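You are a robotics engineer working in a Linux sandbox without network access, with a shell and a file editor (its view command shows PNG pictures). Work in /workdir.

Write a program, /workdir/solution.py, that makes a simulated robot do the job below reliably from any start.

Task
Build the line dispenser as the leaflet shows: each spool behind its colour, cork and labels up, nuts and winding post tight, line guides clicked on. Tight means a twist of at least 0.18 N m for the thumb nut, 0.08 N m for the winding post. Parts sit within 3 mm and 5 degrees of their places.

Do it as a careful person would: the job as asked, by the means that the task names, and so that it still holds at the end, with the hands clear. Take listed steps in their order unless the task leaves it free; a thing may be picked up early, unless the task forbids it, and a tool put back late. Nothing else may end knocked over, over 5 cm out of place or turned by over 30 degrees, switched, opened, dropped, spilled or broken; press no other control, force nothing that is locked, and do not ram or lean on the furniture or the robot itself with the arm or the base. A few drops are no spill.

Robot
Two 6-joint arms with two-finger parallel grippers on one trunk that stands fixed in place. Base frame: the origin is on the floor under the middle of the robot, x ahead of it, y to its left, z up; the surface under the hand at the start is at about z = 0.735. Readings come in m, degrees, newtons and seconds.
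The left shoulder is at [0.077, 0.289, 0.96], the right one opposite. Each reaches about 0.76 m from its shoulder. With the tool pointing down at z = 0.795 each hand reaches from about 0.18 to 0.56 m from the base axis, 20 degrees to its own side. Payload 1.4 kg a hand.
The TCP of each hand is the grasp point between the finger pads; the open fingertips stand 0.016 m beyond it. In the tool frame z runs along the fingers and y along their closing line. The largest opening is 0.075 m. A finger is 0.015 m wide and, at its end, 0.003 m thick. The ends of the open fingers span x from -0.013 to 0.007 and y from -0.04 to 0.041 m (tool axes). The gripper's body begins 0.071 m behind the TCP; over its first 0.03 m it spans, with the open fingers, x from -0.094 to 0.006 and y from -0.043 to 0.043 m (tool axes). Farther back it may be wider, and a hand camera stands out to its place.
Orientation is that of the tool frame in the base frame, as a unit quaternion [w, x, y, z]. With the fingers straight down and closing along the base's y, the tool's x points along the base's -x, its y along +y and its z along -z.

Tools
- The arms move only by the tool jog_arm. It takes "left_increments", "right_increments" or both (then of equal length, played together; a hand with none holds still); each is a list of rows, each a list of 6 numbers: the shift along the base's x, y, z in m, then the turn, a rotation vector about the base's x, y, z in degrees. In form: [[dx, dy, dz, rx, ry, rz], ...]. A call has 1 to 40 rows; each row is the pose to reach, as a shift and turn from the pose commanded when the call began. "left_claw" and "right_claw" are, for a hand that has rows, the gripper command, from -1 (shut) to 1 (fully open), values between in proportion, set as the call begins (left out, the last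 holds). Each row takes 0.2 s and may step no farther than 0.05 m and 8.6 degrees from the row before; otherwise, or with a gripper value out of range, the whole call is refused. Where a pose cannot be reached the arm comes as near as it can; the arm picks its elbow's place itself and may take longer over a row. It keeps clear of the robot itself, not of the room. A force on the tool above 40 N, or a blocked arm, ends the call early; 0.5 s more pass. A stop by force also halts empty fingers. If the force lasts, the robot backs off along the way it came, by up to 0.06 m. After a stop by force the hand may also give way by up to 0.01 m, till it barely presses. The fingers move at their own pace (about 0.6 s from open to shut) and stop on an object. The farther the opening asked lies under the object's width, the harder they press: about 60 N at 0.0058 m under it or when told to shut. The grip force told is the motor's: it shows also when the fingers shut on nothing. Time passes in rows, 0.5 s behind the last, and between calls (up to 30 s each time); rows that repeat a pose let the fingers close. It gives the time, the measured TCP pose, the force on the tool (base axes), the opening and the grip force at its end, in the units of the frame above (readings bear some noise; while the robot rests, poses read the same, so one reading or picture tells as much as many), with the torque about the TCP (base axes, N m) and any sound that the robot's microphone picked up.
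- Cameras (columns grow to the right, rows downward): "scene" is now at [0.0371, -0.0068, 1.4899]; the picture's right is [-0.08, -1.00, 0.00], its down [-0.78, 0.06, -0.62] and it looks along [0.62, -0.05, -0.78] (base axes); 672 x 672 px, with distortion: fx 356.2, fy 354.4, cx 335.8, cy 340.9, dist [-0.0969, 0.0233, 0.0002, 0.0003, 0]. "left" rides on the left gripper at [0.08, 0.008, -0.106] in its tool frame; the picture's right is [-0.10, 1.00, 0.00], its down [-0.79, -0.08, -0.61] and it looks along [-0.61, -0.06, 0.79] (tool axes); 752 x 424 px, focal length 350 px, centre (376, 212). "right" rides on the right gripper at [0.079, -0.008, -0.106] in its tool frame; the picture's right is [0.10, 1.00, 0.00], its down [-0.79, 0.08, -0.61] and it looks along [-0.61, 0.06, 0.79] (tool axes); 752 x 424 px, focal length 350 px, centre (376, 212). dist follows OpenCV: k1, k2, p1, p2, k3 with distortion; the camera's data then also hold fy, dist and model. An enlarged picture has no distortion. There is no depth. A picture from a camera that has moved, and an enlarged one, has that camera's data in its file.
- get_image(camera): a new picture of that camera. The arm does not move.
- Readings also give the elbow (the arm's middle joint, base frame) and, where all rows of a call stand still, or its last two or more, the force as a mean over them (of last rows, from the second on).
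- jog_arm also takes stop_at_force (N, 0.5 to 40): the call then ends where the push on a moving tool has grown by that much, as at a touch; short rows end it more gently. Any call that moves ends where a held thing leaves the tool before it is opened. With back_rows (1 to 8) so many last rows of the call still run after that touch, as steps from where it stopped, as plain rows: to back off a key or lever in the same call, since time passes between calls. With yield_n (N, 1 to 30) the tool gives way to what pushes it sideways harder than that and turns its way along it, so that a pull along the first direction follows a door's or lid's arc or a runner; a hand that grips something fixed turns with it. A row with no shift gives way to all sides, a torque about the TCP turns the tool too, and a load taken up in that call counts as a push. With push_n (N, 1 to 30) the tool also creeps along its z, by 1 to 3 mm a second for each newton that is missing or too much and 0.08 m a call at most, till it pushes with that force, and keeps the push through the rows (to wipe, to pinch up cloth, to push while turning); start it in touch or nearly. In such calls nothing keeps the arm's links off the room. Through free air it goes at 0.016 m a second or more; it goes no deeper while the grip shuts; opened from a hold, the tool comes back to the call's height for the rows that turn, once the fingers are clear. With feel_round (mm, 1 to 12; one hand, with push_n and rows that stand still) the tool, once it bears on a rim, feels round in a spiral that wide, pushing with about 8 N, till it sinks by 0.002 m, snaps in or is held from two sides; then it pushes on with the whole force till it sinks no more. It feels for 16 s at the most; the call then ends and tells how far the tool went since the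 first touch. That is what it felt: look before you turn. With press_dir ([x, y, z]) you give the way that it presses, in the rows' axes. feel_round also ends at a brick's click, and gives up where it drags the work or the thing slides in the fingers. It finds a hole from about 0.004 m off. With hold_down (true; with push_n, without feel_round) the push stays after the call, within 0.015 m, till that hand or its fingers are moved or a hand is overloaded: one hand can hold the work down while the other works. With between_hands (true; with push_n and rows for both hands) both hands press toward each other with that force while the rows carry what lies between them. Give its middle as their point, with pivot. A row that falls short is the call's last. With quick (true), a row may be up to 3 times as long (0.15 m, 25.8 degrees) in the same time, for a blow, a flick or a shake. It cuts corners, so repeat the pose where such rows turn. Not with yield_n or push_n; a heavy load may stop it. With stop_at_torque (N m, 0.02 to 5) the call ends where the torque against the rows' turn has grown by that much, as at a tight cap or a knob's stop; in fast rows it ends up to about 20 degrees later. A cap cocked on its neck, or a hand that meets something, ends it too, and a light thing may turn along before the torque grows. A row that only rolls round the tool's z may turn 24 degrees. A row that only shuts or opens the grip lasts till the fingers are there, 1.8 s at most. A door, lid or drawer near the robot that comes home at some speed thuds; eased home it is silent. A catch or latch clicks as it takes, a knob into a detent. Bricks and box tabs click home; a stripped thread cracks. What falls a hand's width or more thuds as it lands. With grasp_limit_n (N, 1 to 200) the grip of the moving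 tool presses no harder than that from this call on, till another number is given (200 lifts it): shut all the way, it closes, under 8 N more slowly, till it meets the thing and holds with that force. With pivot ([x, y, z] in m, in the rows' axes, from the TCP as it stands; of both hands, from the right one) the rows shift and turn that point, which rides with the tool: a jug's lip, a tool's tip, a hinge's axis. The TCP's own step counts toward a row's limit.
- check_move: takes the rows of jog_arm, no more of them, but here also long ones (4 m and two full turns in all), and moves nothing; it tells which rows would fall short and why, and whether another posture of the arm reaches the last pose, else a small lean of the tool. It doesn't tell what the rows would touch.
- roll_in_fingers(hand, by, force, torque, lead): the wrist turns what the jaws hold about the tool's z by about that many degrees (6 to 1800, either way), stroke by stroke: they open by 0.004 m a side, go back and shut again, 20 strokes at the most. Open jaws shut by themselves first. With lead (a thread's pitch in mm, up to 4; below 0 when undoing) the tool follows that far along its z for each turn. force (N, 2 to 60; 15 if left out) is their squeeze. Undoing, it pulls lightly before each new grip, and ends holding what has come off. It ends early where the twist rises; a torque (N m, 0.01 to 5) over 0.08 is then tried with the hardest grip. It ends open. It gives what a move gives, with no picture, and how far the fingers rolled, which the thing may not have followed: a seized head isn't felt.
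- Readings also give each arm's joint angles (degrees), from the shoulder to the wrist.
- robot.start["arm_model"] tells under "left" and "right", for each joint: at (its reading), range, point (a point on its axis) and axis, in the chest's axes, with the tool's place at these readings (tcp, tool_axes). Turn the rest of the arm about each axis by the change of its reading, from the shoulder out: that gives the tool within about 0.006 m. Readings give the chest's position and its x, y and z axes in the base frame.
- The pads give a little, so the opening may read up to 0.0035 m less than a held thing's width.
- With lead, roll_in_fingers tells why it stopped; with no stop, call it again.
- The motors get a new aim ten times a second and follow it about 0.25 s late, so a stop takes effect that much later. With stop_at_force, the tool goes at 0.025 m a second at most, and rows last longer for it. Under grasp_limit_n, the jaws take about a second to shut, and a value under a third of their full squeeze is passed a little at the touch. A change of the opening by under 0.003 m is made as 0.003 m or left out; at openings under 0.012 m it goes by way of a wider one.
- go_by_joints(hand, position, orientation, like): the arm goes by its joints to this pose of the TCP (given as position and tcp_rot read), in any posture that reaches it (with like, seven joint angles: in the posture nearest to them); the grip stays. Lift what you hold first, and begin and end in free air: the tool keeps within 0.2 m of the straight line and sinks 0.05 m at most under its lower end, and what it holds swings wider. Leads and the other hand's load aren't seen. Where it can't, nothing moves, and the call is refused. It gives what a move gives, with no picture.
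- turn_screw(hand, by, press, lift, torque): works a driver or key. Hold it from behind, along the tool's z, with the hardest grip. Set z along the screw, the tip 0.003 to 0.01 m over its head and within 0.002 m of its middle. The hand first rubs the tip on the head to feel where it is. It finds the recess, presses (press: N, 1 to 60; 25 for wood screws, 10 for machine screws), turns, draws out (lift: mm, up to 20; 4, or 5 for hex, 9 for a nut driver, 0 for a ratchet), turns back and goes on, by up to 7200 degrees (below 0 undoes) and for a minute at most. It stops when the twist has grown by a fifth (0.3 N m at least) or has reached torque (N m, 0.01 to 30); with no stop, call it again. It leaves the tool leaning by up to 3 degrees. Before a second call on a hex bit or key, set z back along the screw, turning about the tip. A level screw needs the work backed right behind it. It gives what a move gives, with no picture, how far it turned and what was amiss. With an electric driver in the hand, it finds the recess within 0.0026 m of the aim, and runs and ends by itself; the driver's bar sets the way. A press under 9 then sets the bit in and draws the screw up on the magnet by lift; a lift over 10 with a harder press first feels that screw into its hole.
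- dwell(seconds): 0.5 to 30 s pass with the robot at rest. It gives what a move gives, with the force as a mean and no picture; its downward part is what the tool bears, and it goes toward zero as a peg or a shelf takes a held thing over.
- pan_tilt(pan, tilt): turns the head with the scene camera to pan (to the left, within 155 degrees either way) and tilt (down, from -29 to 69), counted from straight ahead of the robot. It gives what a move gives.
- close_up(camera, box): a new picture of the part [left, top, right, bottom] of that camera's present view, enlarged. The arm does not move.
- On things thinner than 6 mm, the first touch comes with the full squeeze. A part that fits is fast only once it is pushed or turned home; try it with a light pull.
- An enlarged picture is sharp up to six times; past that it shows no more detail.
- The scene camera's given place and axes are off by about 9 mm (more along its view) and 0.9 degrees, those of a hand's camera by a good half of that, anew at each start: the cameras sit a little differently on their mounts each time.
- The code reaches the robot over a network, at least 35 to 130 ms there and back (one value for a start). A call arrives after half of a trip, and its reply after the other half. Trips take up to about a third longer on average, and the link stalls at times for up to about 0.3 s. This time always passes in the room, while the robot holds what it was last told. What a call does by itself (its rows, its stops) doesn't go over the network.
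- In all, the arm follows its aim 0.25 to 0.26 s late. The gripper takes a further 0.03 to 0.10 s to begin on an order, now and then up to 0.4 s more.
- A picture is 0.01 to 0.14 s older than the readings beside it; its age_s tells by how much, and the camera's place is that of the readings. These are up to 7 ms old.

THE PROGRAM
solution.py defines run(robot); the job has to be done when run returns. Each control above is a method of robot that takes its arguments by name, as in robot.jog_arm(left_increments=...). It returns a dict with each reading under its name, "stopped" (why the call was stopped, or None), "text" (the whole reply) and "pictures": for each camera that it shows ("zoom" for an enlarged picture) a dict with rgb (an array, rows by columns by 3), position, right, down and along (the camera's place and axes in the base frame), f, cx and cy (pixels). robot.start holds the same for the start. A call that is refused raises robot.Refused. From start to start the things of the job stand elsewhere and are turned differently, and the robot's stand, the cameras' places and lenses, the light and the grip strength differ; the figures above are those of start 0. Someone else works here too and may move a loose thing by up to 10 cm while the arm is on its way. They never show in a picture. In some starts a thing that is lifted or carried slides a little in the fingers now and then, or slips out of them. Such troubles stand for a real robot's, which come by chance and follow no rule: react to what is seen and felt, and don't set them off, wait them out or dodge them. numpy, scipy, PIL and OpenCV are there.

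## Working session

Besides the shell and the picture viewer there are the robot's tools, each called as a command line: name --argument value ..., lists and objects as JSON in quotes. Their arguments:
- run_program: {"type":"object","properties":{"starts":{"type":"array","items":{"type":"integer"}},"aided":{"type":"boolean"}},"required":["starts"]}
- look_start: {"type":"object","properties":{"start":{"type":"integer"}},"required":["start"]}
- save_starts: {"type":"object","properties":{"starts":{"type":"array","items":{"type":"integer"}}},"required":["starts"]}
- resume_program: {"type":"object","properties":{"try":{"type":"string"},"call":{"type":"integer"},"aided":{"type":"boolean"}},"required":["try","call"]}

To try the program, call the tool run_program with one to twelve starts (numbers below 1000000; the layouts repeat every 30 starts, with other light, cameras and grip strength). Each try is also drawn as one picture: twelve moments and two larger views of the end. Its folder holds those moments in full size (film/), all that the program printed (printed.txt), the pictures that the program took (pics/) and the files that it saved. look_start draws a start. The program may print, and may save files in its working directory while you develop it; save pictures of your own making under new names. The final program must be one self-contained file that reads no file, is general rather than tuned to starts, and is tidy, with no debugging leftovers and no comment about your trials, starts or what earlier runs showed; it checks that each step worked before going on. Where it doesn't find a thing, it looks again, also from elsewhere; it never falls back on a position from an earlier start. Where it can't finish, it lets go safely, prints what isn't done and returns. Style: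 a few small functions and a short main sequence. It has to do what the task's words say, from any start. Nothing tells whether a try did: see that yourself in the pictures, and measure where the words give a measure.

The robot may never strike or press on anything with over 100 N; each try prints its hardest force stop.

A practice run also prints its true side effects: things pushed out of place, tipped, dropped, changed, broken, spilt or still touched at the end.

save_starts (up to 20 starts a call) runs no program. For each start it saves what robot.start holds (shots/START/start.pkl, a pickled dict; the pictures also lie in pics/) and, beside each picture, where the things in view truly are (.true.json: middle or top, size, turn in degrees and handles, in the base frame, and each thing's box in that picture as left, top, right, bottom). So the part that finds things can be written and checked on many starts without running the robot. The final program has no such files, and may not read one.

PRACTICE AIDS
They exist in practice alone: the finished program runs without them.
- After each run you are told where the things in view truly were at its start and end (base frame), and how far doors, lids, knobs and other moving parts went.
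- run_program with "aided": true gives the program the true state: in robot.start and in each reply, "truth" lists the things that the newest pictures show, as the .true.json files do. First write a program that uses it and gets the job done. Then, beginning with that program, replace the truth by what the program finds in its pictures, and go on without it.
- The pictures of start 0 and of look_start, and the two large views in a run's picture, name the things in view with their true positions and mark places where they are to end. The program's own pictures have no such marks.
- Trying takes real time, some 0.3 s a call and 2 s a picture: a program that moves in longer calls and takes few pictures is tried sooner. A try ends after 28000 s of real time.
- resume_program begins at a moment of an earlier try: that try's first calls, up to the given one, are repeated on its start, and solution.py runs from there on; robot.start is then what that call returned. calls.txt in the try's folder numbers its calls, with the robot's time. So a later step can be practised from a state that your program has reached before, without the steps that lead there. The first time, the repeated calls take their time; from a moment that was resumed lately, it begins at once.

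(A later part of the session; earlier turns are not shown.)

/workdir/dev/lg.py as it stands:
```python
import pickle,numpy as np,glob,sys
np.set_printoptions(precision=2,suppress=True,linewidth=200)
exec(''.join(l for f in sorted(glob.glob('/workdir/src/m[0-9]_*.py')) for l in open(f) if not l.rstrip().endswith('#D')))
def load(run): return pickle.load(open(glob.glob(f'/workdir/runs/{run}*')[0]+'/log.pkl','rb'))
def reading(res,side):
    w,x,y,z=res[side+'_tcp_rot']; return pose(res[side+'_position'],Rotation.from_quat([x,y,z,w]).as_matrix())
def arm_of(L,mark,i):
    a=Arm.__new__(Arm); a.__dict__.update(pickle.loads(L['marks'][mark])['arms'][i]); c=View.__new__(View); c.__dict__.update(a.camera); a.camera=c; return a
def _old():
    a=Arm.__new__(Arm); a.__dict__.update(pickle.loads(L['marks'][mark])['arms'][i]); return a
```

```bash
cd /workdir; awk '/mark 186/,/mark 211/' runs/032_start20/notes.txt | cut -c1-150; awk '/mark 286/,0' runs/032_start20/notes.txt | cut -c1-150 | head; awk '/mark 29$/,/mark 41/' runs/032_start13/notes.txt | cut -c1-150; cd dev; python kv.py 032_start20 186-199 286-299 cols=3 w=460
```

```text
---- mark 186
SCENE -0.6 [312.  69.] -56.0 13 of 13 offset [ 5.61 -9.99  0.  ] t=322.0 call=190 pics=47
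MOVE shift_part right disc  [ 312. -140.] 32 tilt 0 to [ 360. -220.]
disc score 0.64 like 0.63 60 [-0.26  0.39  0.48] moved [ -4.38  20.12 -17.09] [ 0.59 -0.06  0.02]
disc score 0.18 like -2.13 61 [-0.04  0.01  0.02] moved [-6.17 -8.85  0.59] [-1.31 -0.25  0.04]
MISS the disc is not where it was
---- mark 199
SCENE -0.6 [312.  69.] -56.0 13 of 13 offset [ 5.61 -9.99  0.  ] t=346.9 call=202 pics=51
MOVE shift_part right disc  [ 312. -140.] 32 tilt 0 to [ 320. -240.]
disc score 0.7 like 0.7 56 [-0.26  0.4   0.48] moved [ -1.84  20.75 -16.09] [ 0.02  0.08 -0.  ]
disc score 0.23 like 0.2 57 [-0.17  0.39  0.45] moved [-7.35 -5.78 -6.01] [ 0.12 -0.18  0.03]
MISS the disc is not where it was
---- mark 211
---- mark 286
SCENE -0.6 [309.  78.] -56.0 13 of 13 offset [ 3.7  -1.03  0.  ] t=517.1 call=289 pics=77
MOVE haul right spindle blue [280.77 169.93] 65 tilt 20 [ 0.07 -0.07  0.  ]
base 59 [306.24  87.52] -62.8 lean [ 3.31 -8.34] sag -18.45
MISS the base is not where it was
END t=548.2 call=299 pics=79
---- mark 29
SCENE -0.83 [ 396. -183.] -172.0 13 of 13 offset [-7.54  3.21 -0.  ] t=48.5 call=32 pics=16
MOVE shift_part left spool brown [417.  19.] -38 tilt 0 to [460. 200.]
spool score 0.93 like 0.92 88 [-0.88  0.4   0.3 ] moved [-1.18 -4.73  1.14] [-0.87 -1.05 -0.01]
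spool score 0.81 like 0.75 81 [-0.94  0.34  0.2 ] moved [-0.21 -1.48 -1.4 ] [-0.41 -0.5  -0.13]
  off [-1.05  1.3   2.79] [-0.23 -0.1   0.17]
  creep [-1.05  1.3  35.79]
  creep [-2.24  1.08 -2.  ]
  creep [-0.64  0.68 -0.71]
  creep [-0.64  0.68 -0.71]
shut 0.0516 [ 1.04 -0.21  0.51]
down [458.3  193.36 731.79] T [0.459, 0.195, 0.749] tilt 0
---- mark 52
SCENE -0.83 [ 396. -186.] -172.0 13 of 13 offset [-8.23  0.1  -0.  ] t=90.5 call=55 pics=21
MOVE haul right spindle blue [ 491.   -200.92] 13 tilt 20 [-0.04  0.1   0.  ]
base 132 [ 396.02 -181.1 ] -172.57 lean [-0.64  0.08] sag -1.98
base 105 [ 395.85 -180.12] -172.48 lean [-0.55 -0.02] sag -0.8
  off [-0.88 -2.1  -0.65] [ 0.07  0.35 -0.34]
  creep [-0.88 -2.1  56.35]
  creep [-1.98 -0.9  -1.05]
  creep [-1.98 -0.9  -1.05]
  creep [-1.98 -0.9  -1.05]
shut 0.0078 [2.08 1.33 0.36]
  haul 0.0 [0. 0. 0.] [ 0.09  1.19  0.67 -0.88  0.27  0.14] 0.0078
  haul 3.29 [-0.4  3.4  0.2] [ 1.93  0.74  1.51 -1.12 -0.59  0.11] 0.0078
  haul 5.49 [-1.1  5.5  0.2] [ 3.35  0.74  1.35 -0.07 -2.82  0.44] 0.0081
  haul 7.25 [-1.6  7.2  0. ] [ 4.53  0.69  1.21  1.04 -5.86  0.74] 0.0084
  haul 12.16 [-1.2 12.7  0.1] [ 5.13  0.56  1.14  2.57 -9.21  1.13] 0.0087
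  haul 25.99 [-1.  27.8  0.4] [  5.1    0.38   1.01   5.4  -10.95   1.76] 0.0084
  haul 47.72 [-5.  49.7  0.6] [  4.79  -0.12   1.38   8.69 -10.71   2.52] 0.0078
  haul 75.74 [-15.   75.9   0.9] [  3.9   -0.65   1.83  12.15 -10.25   2.65] 0.0078
  haul 95.91 [-26.1  93.1   1.3] [ 4.14 -0.94  2.13 14.8  -9.85  2.55] 0.0078
  haul 124.67 [-46.5 115.7   1.6] [ 3.24 -0.77  2.09 15.52 -9.37  2.17] 0.0078
---- mark 75
SCENE -0.83 [ 351. -117.] -144.0 13 of 13 offset [-8.37  2.64 -0.  ] t=127.9 call=78 pics=25
MOVE haul left spindle blue [441.89 -85.58] -45 tilt 20 [-0.05  0.1   0.  ]
base 78 [ 352.35 -119.64] -144.03 lean [0.96 1.81] sag -5.56
base 60 [ 351.69 -120.17] -143.84 lean [0.91 1.84] sag -5.41
  off [ 0.19  2.05 -0.42] [ 0.35  0.2  -0.16]
  creep [ 0.19  2.05 56.58]
  creep [ 0.09 -1.85  1.48]
  creep [ 0.09 -1.85  1.48]
  creep [ 0.09 -1.85  1.48]
shut 0.0078 [-2.22 -1.94 -0.86]
  haul 0.0 [0. 0. 0.] [-0.05  1.22  1.25 -1.13 -0.12 -0.36] 0.0078
  haul 1.47 [0.6 1.9 0.4] [ 0.57  0.18  2.51  2.24  0.13 -0.18] 0.0078
  haul 3.65 [-0.7  3.7  0.3] [ 1.19 -0.27  2.48  6.72  0.27 -0.08] 0.0078
  haul 4.41 [-1.   4.4  0.3] [ 1.81 -0.77  2.47 11.54  0.29  0.08] 0.0078
  haul 7.08 [-1.5  7.1  0.4] [ 2.21 -1.15  2.33 16.08 -0.04  0.11] 0.0078
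  haul 15.69 [-4.5 15.2  0.5] [ 2.29 -1.59  2.71 18.63 -0.48 -0.03] 0.0078
  haul 40.64 [-15.3  37.7  -0.1] [ 1.84 -1.66  3.04 17.27 -0.65 -0.09] 0.0078
  haul 66.25 [-28.3  59.9  -0.2] [ 1.64 -1.7   3.36 15.53 -0.7  -0.05] 0.0078
  haul 87.13 [-40.   77.5  -0.4] [ 1.98 -1.63  3.23 15.13 -0.87 -0.08] 0.0078
  haul 107.87 [-51.8  94.9  -0.7] [ 2.57 -1.3   2.51 15.16 -1.51 -0.1 ] 0.0081
  haul 122.74 [-58.7 108.1  -0.8] [ 3.14 -1.57  2.68 15.38 -3.26  0.25] 0.0084
---- mark 99
SCENE -0.83 [321. -57.] -116.0 13 of 13 offset [-8.07  1.18 -0.  ] t=170.1 call=102 pics=29
MOVE haul left spindle brown [ 316.36 -130.39] -59 tilt 20 [0.05 0.03 0.  ]
base 104 [321.5  -62.13] -115.82 lean [1.01 2.03] sag -7.04
base 54 [321.27 -61.96] -115.8 lean [1.03 2.12] sag -7.09
  off [-0.36 -0.24  1.89] [-0.04  0.06 -0.16]
  creep [-0.36 -0.24 58.89]
  creep [-0.76 -0.04 -0.81]
  creep [-0.76 -0.04 -0.81]
  creep [-0.76 -0.04 -0.81]
shut 0.0078 [ 0.31 -0.66  0.85]
  haul 0.0 [0. 0. 0.] [ 0.15  1.83 -0.33  0.07 -0.14 -0.13] 0.0078
  haul 2.13 [ 1.7  1.3 -0.3] [ 2.16  1.83 -0.4   0.03 -0.26 -0.13] 0.0078
  haul 4.41 [ 3.4  2.9 -0.8] [ 3.55  1.88 -0.7   0.17 -2.18 -0.26] 0.0081
  haul 6.48 [ 5.1  4.1 -0.9] [ 4.59  1.84 -0.89  0.16 -5.15  0.02] 0.0087
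  haul 7.9 [ 6.1  5.2 -0.8] [ 5.72  1.9  -1.22  0.15 -8.    0.51] 0.0087
  haul 12.02 [10.3  6.2 -1. ] [  6.6    1.85  -1.44   0.36 -10.62   1.22] 0.0087
  haul 24.28 [23.5  8.  -0.9] [  6.81   1.42  -1.1    1.33 -12.47   2.29] 0.0084
  haul 40.42 [39.6 12.5 -0.4] [  7.04   0.91  -0.7    3.35 -13.19   2.96] 0.0081
  haul 66.01 [61.4 25.9 -0.8] [  6.63   0.6   -0.87   6.18 -12.88   3.11] 0.0078
---- mark 121
SCENE -0.83 [363. -39.] -100.0 13 of 13 offset [-7.81 -1.3  -0.  ] t=212.8 call=124 pics=33
MOVE shift_part right disc  [ 617. -275.] 3 tilt 20 to [ 480. -280.]
disc score 0.87 like 0.87 86 [-0.26  0.42  0.52] moved [-3.8   8.38  0.96] [-0.19 -0.07  0.05]
disc score 0.74 like 0.73 92 [-0.35  0.43  0.51] moved [-0.32  2.97 -1.84] [-0.7  -0.41  0.01]
  off [-0.84 -3.04  2.32] [-0.09  0.04  0.01]
disc score 0.73 like 0.72 94 [-0.34  0.43  0.52] moved [-0.12  0.14  0.11] [-0.62 -0.39  0.03]
  off [-0.02 -0.27 -1.48] [ 0.03 -0.08 -0.01]
  creep [-0.02 -0.27 21.02]
  creep [-0.52 -0.37 -0.09]
  creep [-0.52 -0.37 -0.09]
  creep [-0.52 -0.37 -0.09]
shut 0.0374 [-0.38 -0.8   0.55]
down [ 475.4  -268.02  733.64] T [0.473, -0.269, 0.74] tilt 0
---- mark 144
SCENE -0.83 [363. -33.] -100.0 13 of 13 offset [-9.92  4.44 -0.  ] t=253.6 call=147 pics=39
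MOVE mount right disc  [ 474. -274.] 4 tilt 0 disc blue [-92.  28.] -124
disc score 0.9 like 0.89 97 [-0.24  0.4   0.52] moved [-0.47  2.86  0.42] [ 0.32 -0.59 -0.  ]
disc score 0.71 like 0.7 92 [-0.3   0.43  0.52] moved [ 0.73  2.47 -1.52] [-0.36 -0.15  0.03]
  off [ 0.03 -2.21  1.76] [-0.09 -0.04 -0.06]
  creep [ 0.03 -2.21 24.26]
  creep [1.84 1.19 1.05]
  creep [1.84 1.19 1.05]
  creep [1.84 1.19 1.05]
shut 0.0371 [-2.01  1.16 -0.75]
base 196 [368.04 -26.85] -98.17 lean [-0.51  0.21] sag -2.36
disc score 0.59 like 0.3 94 [-0.88  0.37  0.44] moved [ 1.6  -0.12 -0.32] [ 0.77 -0.35 -0.  ]
held [ 1.32 -1.06 19.56] w 0.0371 T [0.408, 0.045, 0.828] tilt 1
base 208 [367.34 -25.71] -98.14 lean [-0.44  0.39] sag -2.3
  off [ 0.43 -0.82 -0.62] [-0.08  0.04 -0.24]
lined T-est [-1.6   1.31 -0.38] tilt 1 yaw -52.0
  felt h -2.79 [  1.2   -1.59 -59.  ] 22 False 
base 156 [368.02 -27.03] -98.59 lean [-0.4   0.44] sag 0.75
disc score 0.61 like 0.59 91 [-0.44  0.41  0.48] moved [ 0.05 -0.55  0.36] [ 0.11 -0.64 -0.11]
sits [0.54 0.13 0.36] T-est [-0.21  0.89 -0.36] tilt 0 yaw -55.0
---- mark 169
SCENE -0.83 [363. -30.] -100.0 12 of 12 offset [-9.79  7.11 -0.  ] t=320.2 call=172 pics=48
MOVE shift_part left disc  [625. 197.] -10 tilt 26 to [480. 280.]
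disc score 0.87 like 0.81 94 [-0.55  0.41  0.49] moved [-0.55 -3.61 -0.78] [0.68 0.54 0.04]
disc score 0.74 like 0.69 100 [-0.52  0.4   0.49] moved [ 1.97 -0.82 -1.04] [ 0.88  0.19 -0.  ]
  off [-2.06  0.84 -0.77] [0.03 0.14 0.24]
  creep [-2.06  0.84 21.73]
  creep [-0.16 -0.36  1.23]
  creep [-0.16 -0.36  1.23]
  creep [-0.16 -0.36  1.23]
shut 0.0371 [ 0.86 -0.79  0.33]
down [482.85 276.87 733.95] T [0.483, 0.275, 0.74] tilt 0
---- mark 190
SCENE -0.83 [363. -33.] -100.0 12 of 12 offset [-9.08  4.89 -0.  ] t=358.9 call=193 pics=53
MOVE mount left disc  [481. 278.] -3 tilt 0 disc yellow [-12.  28.] 56
disc score 0.86 like 0.84 91 [-0.43  0.41  0.5 ] moved [ 0.85 -0.6  -2.52] [-0.23  0.66  0.09]
disc score 0.73 like 0.71 99 [-0.39  0.43  0.51] moved [ 1.21 -1.02 -1.49] [ 0.36  0.82 -0.01]
  off [-0.1   1.74  2.57] [-0.18 -0.2  -0.07]
  creep [-0.1   1.74 25.07]
  creep [-0.29 -0.17 -0.94]
  creep [-0.29 -0.17 -0.94]
  creep [-0.29 -0.17 -0.94]
shut 0.0365 [ 0.17 -0.27  2.04]
base 143 [363.61 -39.25] -99.97 lean [1.04 1.86] sag -2.71
disc score 0.57 like 0.4 96 [-0.76  0.43  0.5 ] moved [-0.39  0.12 -0.38] [1.32 0.33 0.  ]
held [-1.84 -0.18 16.83] w 0.0365 T [0.394, -0.022, 0.838] tilt 1
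base 134 [364.43 -40.08] -99.94 lean [1.28 1.89] sag -2.6
  off [-0.84 -0.02  1.15] [-0.12 -0.38 -0.1 ]
lined T-est [ 0.21  1.25 -0.16] tilt 1 yaw -65.0
  felt h -1.05 [ -1.1  -1.9 -54.9] 21 False 
base 175 [361.9  -42.73] -100.21 lean [1.48 1.57] sag 0.48
disc score 0.65 like 0.52 94 [-0.67  0.46  0.54] moved [-0.15 -0.85 -0.26] [ 0.1  -0.15  0.  ]
sits [ 0.86  0.   -0.26] T-est [-0.47  0.53  0.26] tilt 0 yaw -65.0
---- mark 215
SCENE -0.83 [372. -24.] -96.0 11 of 11 offset [-8.05  4.08 -0.  ] t=422.2 call=218 pics=62
MOVE shift_part right disc  [ 633. -108.] 19 tilt 32 to [ 480. -240.]
disc score 0.8 like 0.79 85 [-0.33  0.42  0.53] moved [-1.83  4.01  2.46] [-0.02 -0.17 -0.  ]
disc score 0.3 like 0.11 66 [-0.61  0.35  0.37] moved [8.05 7.43 4.89] [-0.06  0.47 -0.01]
  !! 224 stopped in row 3 (right hand): the force on the tool passed its limit at 40 N (the readings are from after the stop); the commanded pose is n
MISS stopped in row 3 (right hand): the force on the tool passed its limit at 40 N (the readings are from after the stop); the commanded pose is now t
---- mark 224
SCENE -0.83 [372. -24.] -96.0 11 of 11 offset [-8.05  4.08 -0.  ] t=448.8 call=227 pics=66
MOVE shift_part right disc  [ 648. -123.] 17 tilt 37 to [ 480. -240.]
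disc score 0.85 like 0.85 83 [-0.32  0.41  0.53] moved [-2.17  3.6   0.91] [ 0.07 -0.41 -0.01]
disc score 0.71 like 0.58 97 [-0.69  0.4   0.5 ] moved [-0.92  2.31 -0.54] [-0.35 -0.5  -0.03]
  off [-5.67 -3.88  5.4 ] [-0.78  0.72  0.2 ]
disc score 0.72 like 0.59 93 [-0.69  0.4   0.5 ] moved [ 0.14 -0.11 -0.14] [-0.34 -0.56 -0.03]
  off [-2.51  0.22  4.54] [-0.34  0.2  -0.14]
  creep [-2.51  0.22 27.04]
  creep [-0.51 -0.68  3.04]
  creep [-0.81  1.32  3.04]
  creep [-0.21 -0.78  3.34]
shut 0.036 [-1.1   1.35 -1.85]
down [ 480.04 -234.26  732.49] T [0.479, -0.236, 0.74] tilt 0
---- mark 251
SCENE -0.83 [372. -18.] -96.0 11 of 11 offset [-9.53  6.98 -0.  ] t=495.9 call=254 pics=72
MOVE mount right disc  [ 480. -237.] 9 tilt 0 disc brown [68. 28.] 128
disc score 0.88 like 0.88 94 [-0.21  0.4   0.52] moved [-1.17 -0.02 -0.6 ] [ 0.1  -0.09  0.01]
disc score 0.73 like 0.73 92 [-0.28  0.42  0.52] moved [ 1.13  2.23 -1.76] [-0.28  0.23  0.02]
  off [ 2.92 -0.52  4.86] [-0.   -1.2  -0.06]
disc score 0.78 like 0.78 88 [-0.28  0.42  0.52] moved [ 0.25 -0.01 -0.11] [-0.14  0.17  0.01]
  off [2.47 0.79 1.56] [-0.04 -0.63  0.16]
  creep [ 2.47  0.79 24.06]
  creep [ 1.07 -0.41  0.66]
  creep [ 1.07 -0.41  0.66]
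  creep [ 1.07 -0.41  0.66]
shut 0.0362 [-1.13 -0.38 -0.46]
base 185 [374.41 -19.18] -95.74 lean [-0.66  0.42] sag -1.12
disc score 0.71 like 0.67 86 [-0.48  0.44  0.49] moved [ 0.07 -1.21 -0.77] [-0.61  0.21  0.  ]
held [-0.27 -1.06 19.74] w 0.0362 T [0.394, -0.091, 0.827] tilt 0
base 227 [374.31 -17.97] -95.64 lean [-0.7   0.36] sag -0.43
  off [ 0.1  -1.03  0.51] [ 0.07 -0.11 -0.2 ]
lined T-est [-0.47 -0.92  0.49] tilt 0 yaw 9.0
  felt h -2.19 [ -1.1  -0.1 -57.8] 21 False 
base 239 [375.11 -18.94] -95.94 lean [-1.04  0.08] sag 2.58
disc score 0.61 like 0.6 96 [-0.25  0.45  0.52] moved [-0.13  0.45  0.61] [-0.36  0.18 -1.08]
sits [-0.43 -0.17  0.61] T-est [-0.04 -0.62 -0.61] tilt 0 yaw 8.0
---- mark 278
SCENE -0.83 [375. -27.] -96.0 10 of 10 offset [-9.43  8.08 -0.  ] t=561.0 call=281 pics=82
MOVE mount left spool blue [546. 158.] 74 tilt 0 spool blue [-92.  28.] 62
spool score 0.81 like 0.81 78 [-0.63 -0.29 -0.46] moved [-0.22 -7.06  1.53] [ 1.21 -0.99  0.02]
spool score 0.55 like 0.52 65 [-0.47 -0.27 -0.42] moved [ 6.8  -6.12 -1.05] [ 0.62 -0.86 -4.35]
  off [ -9.73   1.19 -44.67] [-2.02  0.26  4.69]
spool score 0.68 like 0.66 64 [-0.54 -0.25 -0.41] moved [0.69 0.88 0.22] [ 0.79 -1.07 -0.1 ]
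  off [ -1.35  -3.46 -43.09] [-0.98 -1.44  0.22]
spool score 0.66 like 0.64 63 [-0.51 -0.25 -0.42] moved [ 0.5   0.43 -0.18] [ 1.04 -1.17 -0.04]
  off [ -4.05  -0.87 -42.99] [-0.27 -1.06 -0.07]
spool score 0.68 like 0.65 84 [-0.49 -0.25 -0.41] moved [ 0.04 -0.12 -0.04] [-0.07 -0.77  0.04]
  off [ -2.4    0.16 -43.05] [ 0.14 -1.05 -0.11]
spool score 0.58 like 0.56 73 [-0.52 -0.25 -0.43] moved [-0.2   0.51  0.33] [ 0.9  -0.24 -0.04]
  off [ -0.7    0.34 -42.58] [-0.23 -1.72  0.08]
spool score 0.67 like 0.64 70 [-0.49 -0.26 -0.42] moved [ 0.08 -0.39 -0.09] [ 1.04 -1.44 -0.43]
  off [ -3.56   2.22 -42.89] [-0.12 -1.08  0.51]
spool score 0.61 like 0.58 88 [-0.49 -0.26 -0.42] moved [-0.21 -0.19  0.07] [-0.05 -0.65  0.11]
  off [ -1.15   0.01 -42.86] [-0.18 -1.4  -0.27]
spool score 0.74 like 0.71 78 [-0.51 -0.25 -0.42] moved [ 0.17  0.19 -0.11] [ 0.43 -0.35 -0.01]
  off [ -4.11   1.1  -42.56] [-0.53 -1.08  0.01]
MISS the hand does not come to rest in its place
---- mark 304
SCENE -0.83 [375. -27.] -96.0 10 of 10 offset [-9.43  8.08 -0.  ] t=610.1 call=307 pics=93
MOVE mount left spool blue [537. 159.] -106 tilt 0 spool blue [-92.  28.] 62
spool score 0.84 like 0.82 76 [-0.68 -0.37 -0.52] moved [ 1.07 -8.85  1.99] [ 0.71 -0.32 -0.09]
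spool score 0.73 like 0.66 77 [-0.31 -0.33 -0.48] moved [-1.2  -1.57 -0.42] [ 0.43 -0.54  0.07]
  off [  1.96   0.3  -41.93] [ 0.24 -2.54 -0.17]
spool score 0.61 like 0.55 72 [-0.32 -0.33 -0.47] moved [ 1.4  -0.73 -0.04] [ 0.68 -0.02 -0.18]
  off [ -0.16  -0.15 -41.38] [-0.43 -2.62  0.18]
spool score 0.71 like 0.65 76 [-0.31 -0.32 -0.47] moved [ 1.46 -1.12 -0.  ] [ 0.54 -0.15  0.18]
  off [ -1.61  -0.13 -41.28] [-0.65 -2.51 -0.07]
spool score 0.7 like 0.64 75 [-0.32 -0.33 -0.48] moved [ 0.06  0.07 -0.09] [ 0.43 -0.27  0.  ]
  off [ -0.88   0.81 -41.5 ] [-1.09 -2.11 -0.07]
spool score 0.67 like 0.61 75 [-0.32 -0.33 -0.47] moved [ 0.79 -0.22 -0.06] [ 0.51 -0.05  0.11]
  off [ -1.27   1.82 -41.64] [-0.93 -2.13 -0.18]
spool score 0.65 like 0.59 74 [-0.32 -0.32 -0.47] moved [-0.29 -0.04 -0.06] [ 0.45 -0.24  0.17]
  off [  0.13  -0.34 -41.37] [-0.87 -2.39 -0.2 ]
spool score 0.65 like 0.59 71 [-0.31 -0.33 -0.49] moved [ 0.12 -0.61 -0.23] [ 1.18 -0.48 -0.04]
  off [ -1.09   1.17 -40.94] [-0.76 -2.16 -0.25]
spool score 0.69 like 0.63 77 [-0.32 -0.32 -0.48] moved [0.11 0.59 0.56] [ 0.55 -0.11  0.09]
  off [ -1.4   -0.12 -41.8 ] [-0.94 -2.31 -0.09]
MISS the hand does not come to rest in its place
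---- mark 330
SCENE -0.83 [375. -27.] -96.0 10 of 10 offset [-9.43  8.08 -0.  ] t=660.5 call=333 pics=104
MOVE mount left spool blue [536. 157.] 3 tilt 5 spool blue [-92.  28.] 62
spool score 0.79 like 0.72 93 [-1.04 -0.2  -0.38] moved [ 1.04 -6.03  0.07] [ 1.19 -0.07 -0.06]
spool score 0.68 like 0.64 97 [-0.8  -0.19 -0.36] moved [ 0.11 -1.11 -0.38] [ 0.46 -0.01  0.  ]
  off [ -2.38   2.93 -40.44] [-0.4  -1.53 -0.01]
spool score 0.77 like 0.74 96 [-0.79 -0.22 -0.37] moved [0.14 0.14 0.07] [0.49 0.01 0.03]
  off [ -2.71   1.09 -42.81] [-0.4  -1.31  0.08]
spool score 0.76 like 0.72 95 [-0.8  -0.21 -0.36] moved [ 0.2  -0.07  0.02] [ 0.45 -0.01  0.04]
  off [ -3.12   1.57 -42.93] [-0.29 -1.3   0.04]
spool score 0.7 like 0.66 95 [-0.82 -0.21 -0.36] moved [-0.25  0.15 -0.41] [ 0.55  0.06 -0.24]
  off [ -2.97   0.01 -42.53] [-0.41 -1.2   0.29]
spool score 0.76 like 0.73 95 [-0.81 -0.21 -0.38] moved [ 0.05 -0.03 -0.15] [0.47 0.03 0.21]
  off [ -2.41   1.14 -42.46] [-0.28 -1.06 -0.26]
spool score 0.76 like 0.73 95 [-0.81 -0.2  -0.37] moved [-0.15 -0.03  0.16] [0.62 0.03 0.05]
  off [ -3.16   1.97 -42.63] [-0.29 -1.07 -0.08]
spool score 0.68 like 0.65 94 [-0.78 -0.21 -0.36] moved [ 0.08 -0.33  0.04] [ 0.44 -0.   -0.2 ]
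  off [ -3.24   1.   -42.57] [-0.18 -1.19  0.12]
spool score 0.75 like 0.72 94 [-0.78 -0.21 -0.37] moved [-0.16  0.28 -0.03] [0.44 0.05 0.  ]
  off [ -1.78   0.22 -42.24] [-0.51 -1.31 -0.13]
MISS the hand does not come to rest in its place
---- mark 356
SCENE -0.83 [375. -27.] -96.0 10 of 10 offset [-9.43  8.08 -0.  ] t=710.3 call=359 pics=115
MOVE mount left spool blue [536. 157.] -82 tilt 0 spool blue [-92.  28.] 82
spool score 0.83 like 0.82 78 [-0.7  -0.36 -0.51] moved [ 1.73 -7.64  1.05] [ 0.4  -0.3  -0.07]
spool score 0.63 like 0.6 75 [-0.41 -0.32 -0.46] moved [ 7.61 -2.47 -1.41] [ 0.22 -0.3  -0.2 ]
  off [-10.58   2.77 -41.9 ] [-0.38 -1.62  0.24]
spool score 0.71 like 0.65 83 [-0.35 -0.32 -0.47] moved [ 0.3  -0.76 -0.21] [ 0.55 -0.17  1.08]
  off [  0.15  -1.04 -41.  ] [-1.2  -2.41 -1.25]
spool score 0.72 like 0.67 73 [-0.33 -0.31 -0.46] moved [-0.24  1.32  0.1 ] [ 0.39 -0.08  0.14]
  off [  1.29  -4.77 -42.09] [-0.86 -2.41 -0.26]
spool score 0.7 like 0.64 76 [-0.33 -0.3  -0.45] moved [ 0.17 -0.01 -0.73] [ 0.27 -0.3   0.43]
  off [  0.45  -0.78 -42.36] [-0.37 -1.47 -0.52]
spool score 0.71 like 0.66 74 [-0.34 -0.3  -0.46] moved [ 0.08 -0.31 -0.02] [0.37 0.28 0.08]
  off [ -0.13   0.23 -42.33] [-0.45 -1.4  -0.11]
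spool score 0.73 like 0.68 76 [-0.33 -0.3  -0.46] moved [-0.08 -0.07 -0.47] [ 0.2  -0.15  0.98]
  off [ -0.41   0.8  -42.36] [-0.06 -1.13 -0.93]
spool score 0.71 like 0.66 77 [-0.35 -0.3  -0.46] moved [ 0.24 -0.08 -0.03] [ 0.15 -0.05  0.07]
  off [ -2.25  -0.12 -42.52] [-0.09 -0.67  0.15]
spool score 0.72 like 0.67 77 [-0.36 -0.29 -0.46] moved [0.   0.37 0.27] [ 0.24 -0.42  0.04]
  off [  0.34  -1.46 -42.29] [-1.07 -1.49 -0.06]
MISS the hand does not come to rest in its place
---- mark 382
SCENE -0.83 [375. -27.] -96.0 10 of 10 offset [-9.43  8.08 -0.  ] t=759.6 call=385 pics=126
MOVE mount left spool blue [544. 157.] 74 tilt 0 spool blue [-92.  28.] 127
spool score 0.86 like 0.85 81 [-0.57 -0.29 -0.45] moved [ 0.   -7.79  0.8 ] [ 0.12 -0.45  0.  ]
spool score 0.58 like 0.56 68 [-0.51 -0.29 -0.44] moved [-1.21 -2.27 -0.43] [ 0.51 -1.02  5.74]
  off [ -1.87   4.16 -44.5 ] [-2.12  0.36 -6.02]
spool score 0.67 like 0.65 92 [-0.55 -0.26 -0.43] moved [ 0.96  2.26 -0.57] [ 0.01 -0.82  0.06]
  off [ -2.76  -3.07 -42.88] [-1.09 -0.9   0.02]
spool score 0.69 like 0.67 91 [-0.52 -0.28 -0.44] moved [-0.01 -0.09  0.47] [-0.02 -0.81 -0.02]
  off [ -2.66   1.65 -42.73] [-0.09 -1.38  0.02]
spool score 0.72 like 0.7 92 [-0.51 -0.27 -0.42] moved [ 0.26 -0.19  0.38] [-0.03 -0.7   0.15]
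  off [ -1.93   0.95 -42.62] [ 0.14 -1.65 -0.3 ]
spool score 0.69 like 0.67 84 [-0.51 -0.27 -0.42] moved [-0.07  0.14  0.14] [ 0.03 -0.61  0.19]
  off [ -2.66   1.41 -42.86] [ 0.07 -1.56 -0.24]
spool score 0.63 like 0.61 89 [-0.55 -0.28 -0.44] moved [-0.17 -0.22  0.03] [-0.06 -0.75 -0.02]
  off [ -3.18   2.22 -42.8 ] [-0.16 -1.46  0.2 ]
spool score 0.66 like 0.64 75 [-0.51 -0.27 -0.43] moved [0.44 0.14 0.16] [ 0.31 -0.39  0.15]
  off [ -2.43   0.67 -42.56] [-0.5  -1.59 -0.36]
spool score 0.68 like 0.66 85 [-0.51 -0.25 -0.43] moved [-0.15  0.11  0.04] [ 0.01 -0.65  0.35]
  off [ -0.79  -0.73 -42.6 ] [-0.27 -1.87 -0.4 ]
MISS the hand does not come to rest in its place
---- mark 408
SCENE -0.83 [375. -27.] -96.0 10 of 10 offset [-9.43  8.08 -0.  ] t=808.7 call=411 pics=137
MOVE mount left spool blue [539. 157.] 48 tilt 0 spool blue [-92.  28.] 82
spool score 0.81 like 0.81 94 [-0.77 -0.31 -0.45] moved [ 0.07 -6.61  0.57] [ 0.01 -1.28  0.07]
spool score 0.69 like 0.67 93 [-0.5  -0.29 -0.43] moved [-0.1  -0.63 -0.73] [-0.09 -0.47  0.05]
  off [ -1.85   1.15 -41.48] [-0.36 -1.54  0.04]
spool score 0.64 like 0.61 91 [-0.51 -0.27 -0.42] moved [-0.2   0.12 -0.15] [-0.02 -0.42  0.04]
  off [ -3.36   1.32 -42.82] [-0.5  -1.23 -0.15]
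spool score 0.77 like 0.75 92 [-0.54 -0.28 -0.41] moved [0.1  0.02 0.21] [ 0.01 -0.37  0.11]
  off [ -0.87   0.22 -42.73] [-0.01 -1.76 -0.38]
spool score 0.71 like 0.69 91 [-0.51 -0.27 -0.42] moved [-0.09  0.01 -0.07] [-0.12 -0.4  -0.25]
  off [ -2.37  -0.1  -42.28] [-0.06 -1.66  0.23]
spool score 0.64 like 0.62 91 [-0.51 -0.28 -0.42] moved [-0.17  0.28 -0.17] [-0.12 -0.41  0.02]
  off [  0.1   -1.08 -42.2 ] [-0.37 -1.8  -0.05]
spool score 0.71 like 0.68 90 [-0.49 -0.26 -0.41] moved [ 0.59 -0.56  0.08] [-0.14 -0.46  0.03]
  off [ -2.29   2.38 -42.58] [-0.26 -1.49  0.08]
spool score 0.73 like 0.7 90 [-0.52 -0.27 -0.42] moved [ 0.36 -0.06  0.14] [-0.16 -0.45 -0.02]
  off [ -3.15   1.74 -42.71] [-0.16 -1.45 -0.01]
spool score 0.7 like 0.68 93 [-0.51 -0.27 -0.42] moved [-0.17 -0.51 -0.2 ] [-0.18 -0.44 -0.  ]
  off [ -1.07  -0.56 -42.22] [-0.57 -1.64 -0.06]
MISS the hand does not come to rest in its place
---- mark 434
SCENE -0.83 [375. -27.] -96.0 10 of 10 offset [-9.43  8.08 -0.  ] t=859.0 call=437 pics=148
MOVE mount left spool blue [533. 161.] -36 tilt 5 spool blue [-92.  28.] 102
spool score 0.77 like 0.73 82 [-1.   -0.23 -0.39] moved [ 1.78 -7.84  1.4 ] [ 0.09 -0.01  0.03]
spool score 0.67 like 0.58 63 [-0.65 -0.17 -0.3 ] moved [ 1.03 -1.33 -1.12] [ 0.31 -0.94 -3.62]
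  off [ -4.35   2.76 -41.84] [-0.09 -1.43  3.84]
spool score 0.62 like 0.56 83 [-0.62 -0.17 -0.35] moved [-0.97  0.28  1.02] [ 1.19 -0.13  0.62]
  off [ -1.47  -0.19 -43.12] [-0.35 -1.84 -0.41]
spool score 0.7 like 0.64 70 [-0.62 -0.19 -0.34] moved [ 0.43 -0.36 -0.54] [-0.1  -0.47  0.08]
  off [ -2.69   0.87 -42.27] [-0.38 -1.59 -0.39]
spool score 0.69 like 0.64 95 [-0.61 -0.2  -0.35] moved [-0.21  0.5   0.54] [ 1.16 -0.03  0.06]
  off [ -0.98  -0.62 -43.02] [-0.5  -1.55 -0.09]
spool score 0.72 like 0.67 93 [-0.61 -0.19 -0.35] moved [-0.06  0.12 -0.02] [ 1.1  -0.04  0.04]
  off [ -2.02   0.25 -42.9 ] [-0.35 -1.47  0.01]
spool score 0.65 like 0.59 74 [-0.66 -0.2  -0.34] moved [ 0.24 -0.55 -0.39] [-0.03 -0.08  0.23]
  off [ -3.95   2.09 -42.51] [-0.2  -1.04 -0.22]
spool score 0.69 like 0.62 83 [-0.62 -0.17 -0.34] moved [-0.41  0.22  0.45] [0.87 0.06 0.7 ]
  off [ -2.03   0.7  -42.97] [-0.35 -1.47 -0.82]
spool score 0.69 like 0.63 75 [-0.66 -0.19 -0.33] moved [ 0.34 -0.26 -0.1 ] [-0.11 -0.23 -0.61]
  off [ -3.39   1.45 -42.58] [-0.55 -1.27  0.66]
MISS the hand does not come to rest in its place
---- mark 460
SCENE -0.83 [375. -27.] -96.0 10 of 10 offset [-9.43  8.08 -0.  ] t=908.2 call=463 pics=159
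MOVE mount left spool blue [534. 160.] -16 tilt 10 spool blue [-92.  28.] 42
spool score 0.8 like 0.73 83 [-1.05 -0.18 -0.37] moved [ 0.89 -6.67  0.98] [ 1.39 -0.34 -0.  ]
spool score 0.7 like 0.63 100 [-0.73 -0.16 -0.34] moved [-0.33 -0.62 -0.22] [ 0.93 -0.12  0.  ]
  off [  0.39   0.05 -42.1 ] [-0.42 -1.6  -0.14]
spool score 0.74 like 0.67 96 [-0.72 -0.16 -0.34] moved [ 0.08  0.07 -0.09] [ 1.   -0.15 -0.1 ]
  off [  1.7    0.08 -39.21] [-0.59 -1.92  0.06]
spool score 0.74 like 0.68 96 [-0.75 -0.17 -0.34] moved [-0.02  0.1   0.09] [ 0.99 -0.16 -0.01]
  off [ -1.67   0.67 -42.49] [-0.62 -1.46 -0.16]
spool score 0.64 like 0.58 97 [-0.78 -0.16 -0.36] moved [ 0.11 -0.1   0.21] [ 0.9  -0.15 -0.  ]
  off [ -1.38   1.47 -42.59] [-0.63 -1.45 -0.05]
spool score 0.73 like 0.66 96 [-0.71 -0.15 -0.33] moved [ 0.09  0.17 -0.23] [ 1.01 -0.16  0.05]
  off [  0.33   0.   -38.87] [-0.59 -1.93  0.03]
spool score 0.64 like 0.58 93 [-0.73 -0.16 -0.33] moved [-0.33 -0.1   0.11] [ 0.96 -0.17  0.05]
  off [  0.46   0.01 -41.28] [-0.49 -2.05 -0.13]
spool score 0.65 like 0.57 98 [-0.71 -0.15 -0.33] moved [ 0.45 -0.14 -0.02] [ 0.95 -0.1   0.06]
  off [  0.21  -0.45 -40.96] [-0.49 -2.06 -0.07]
spool score 0.75 like 0.67 96 [-0.71 -0.15 -0.32] moved [-0.14  0.36  0.1 ] [ 1.05 -0.21 -0.04]
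  off [  0.95  -0.8  -40.76] [-0.82 -2.01 -0.17]
MISS the hand does not come to rest in its place
END t=958.0 call=487 pics=168
4
```

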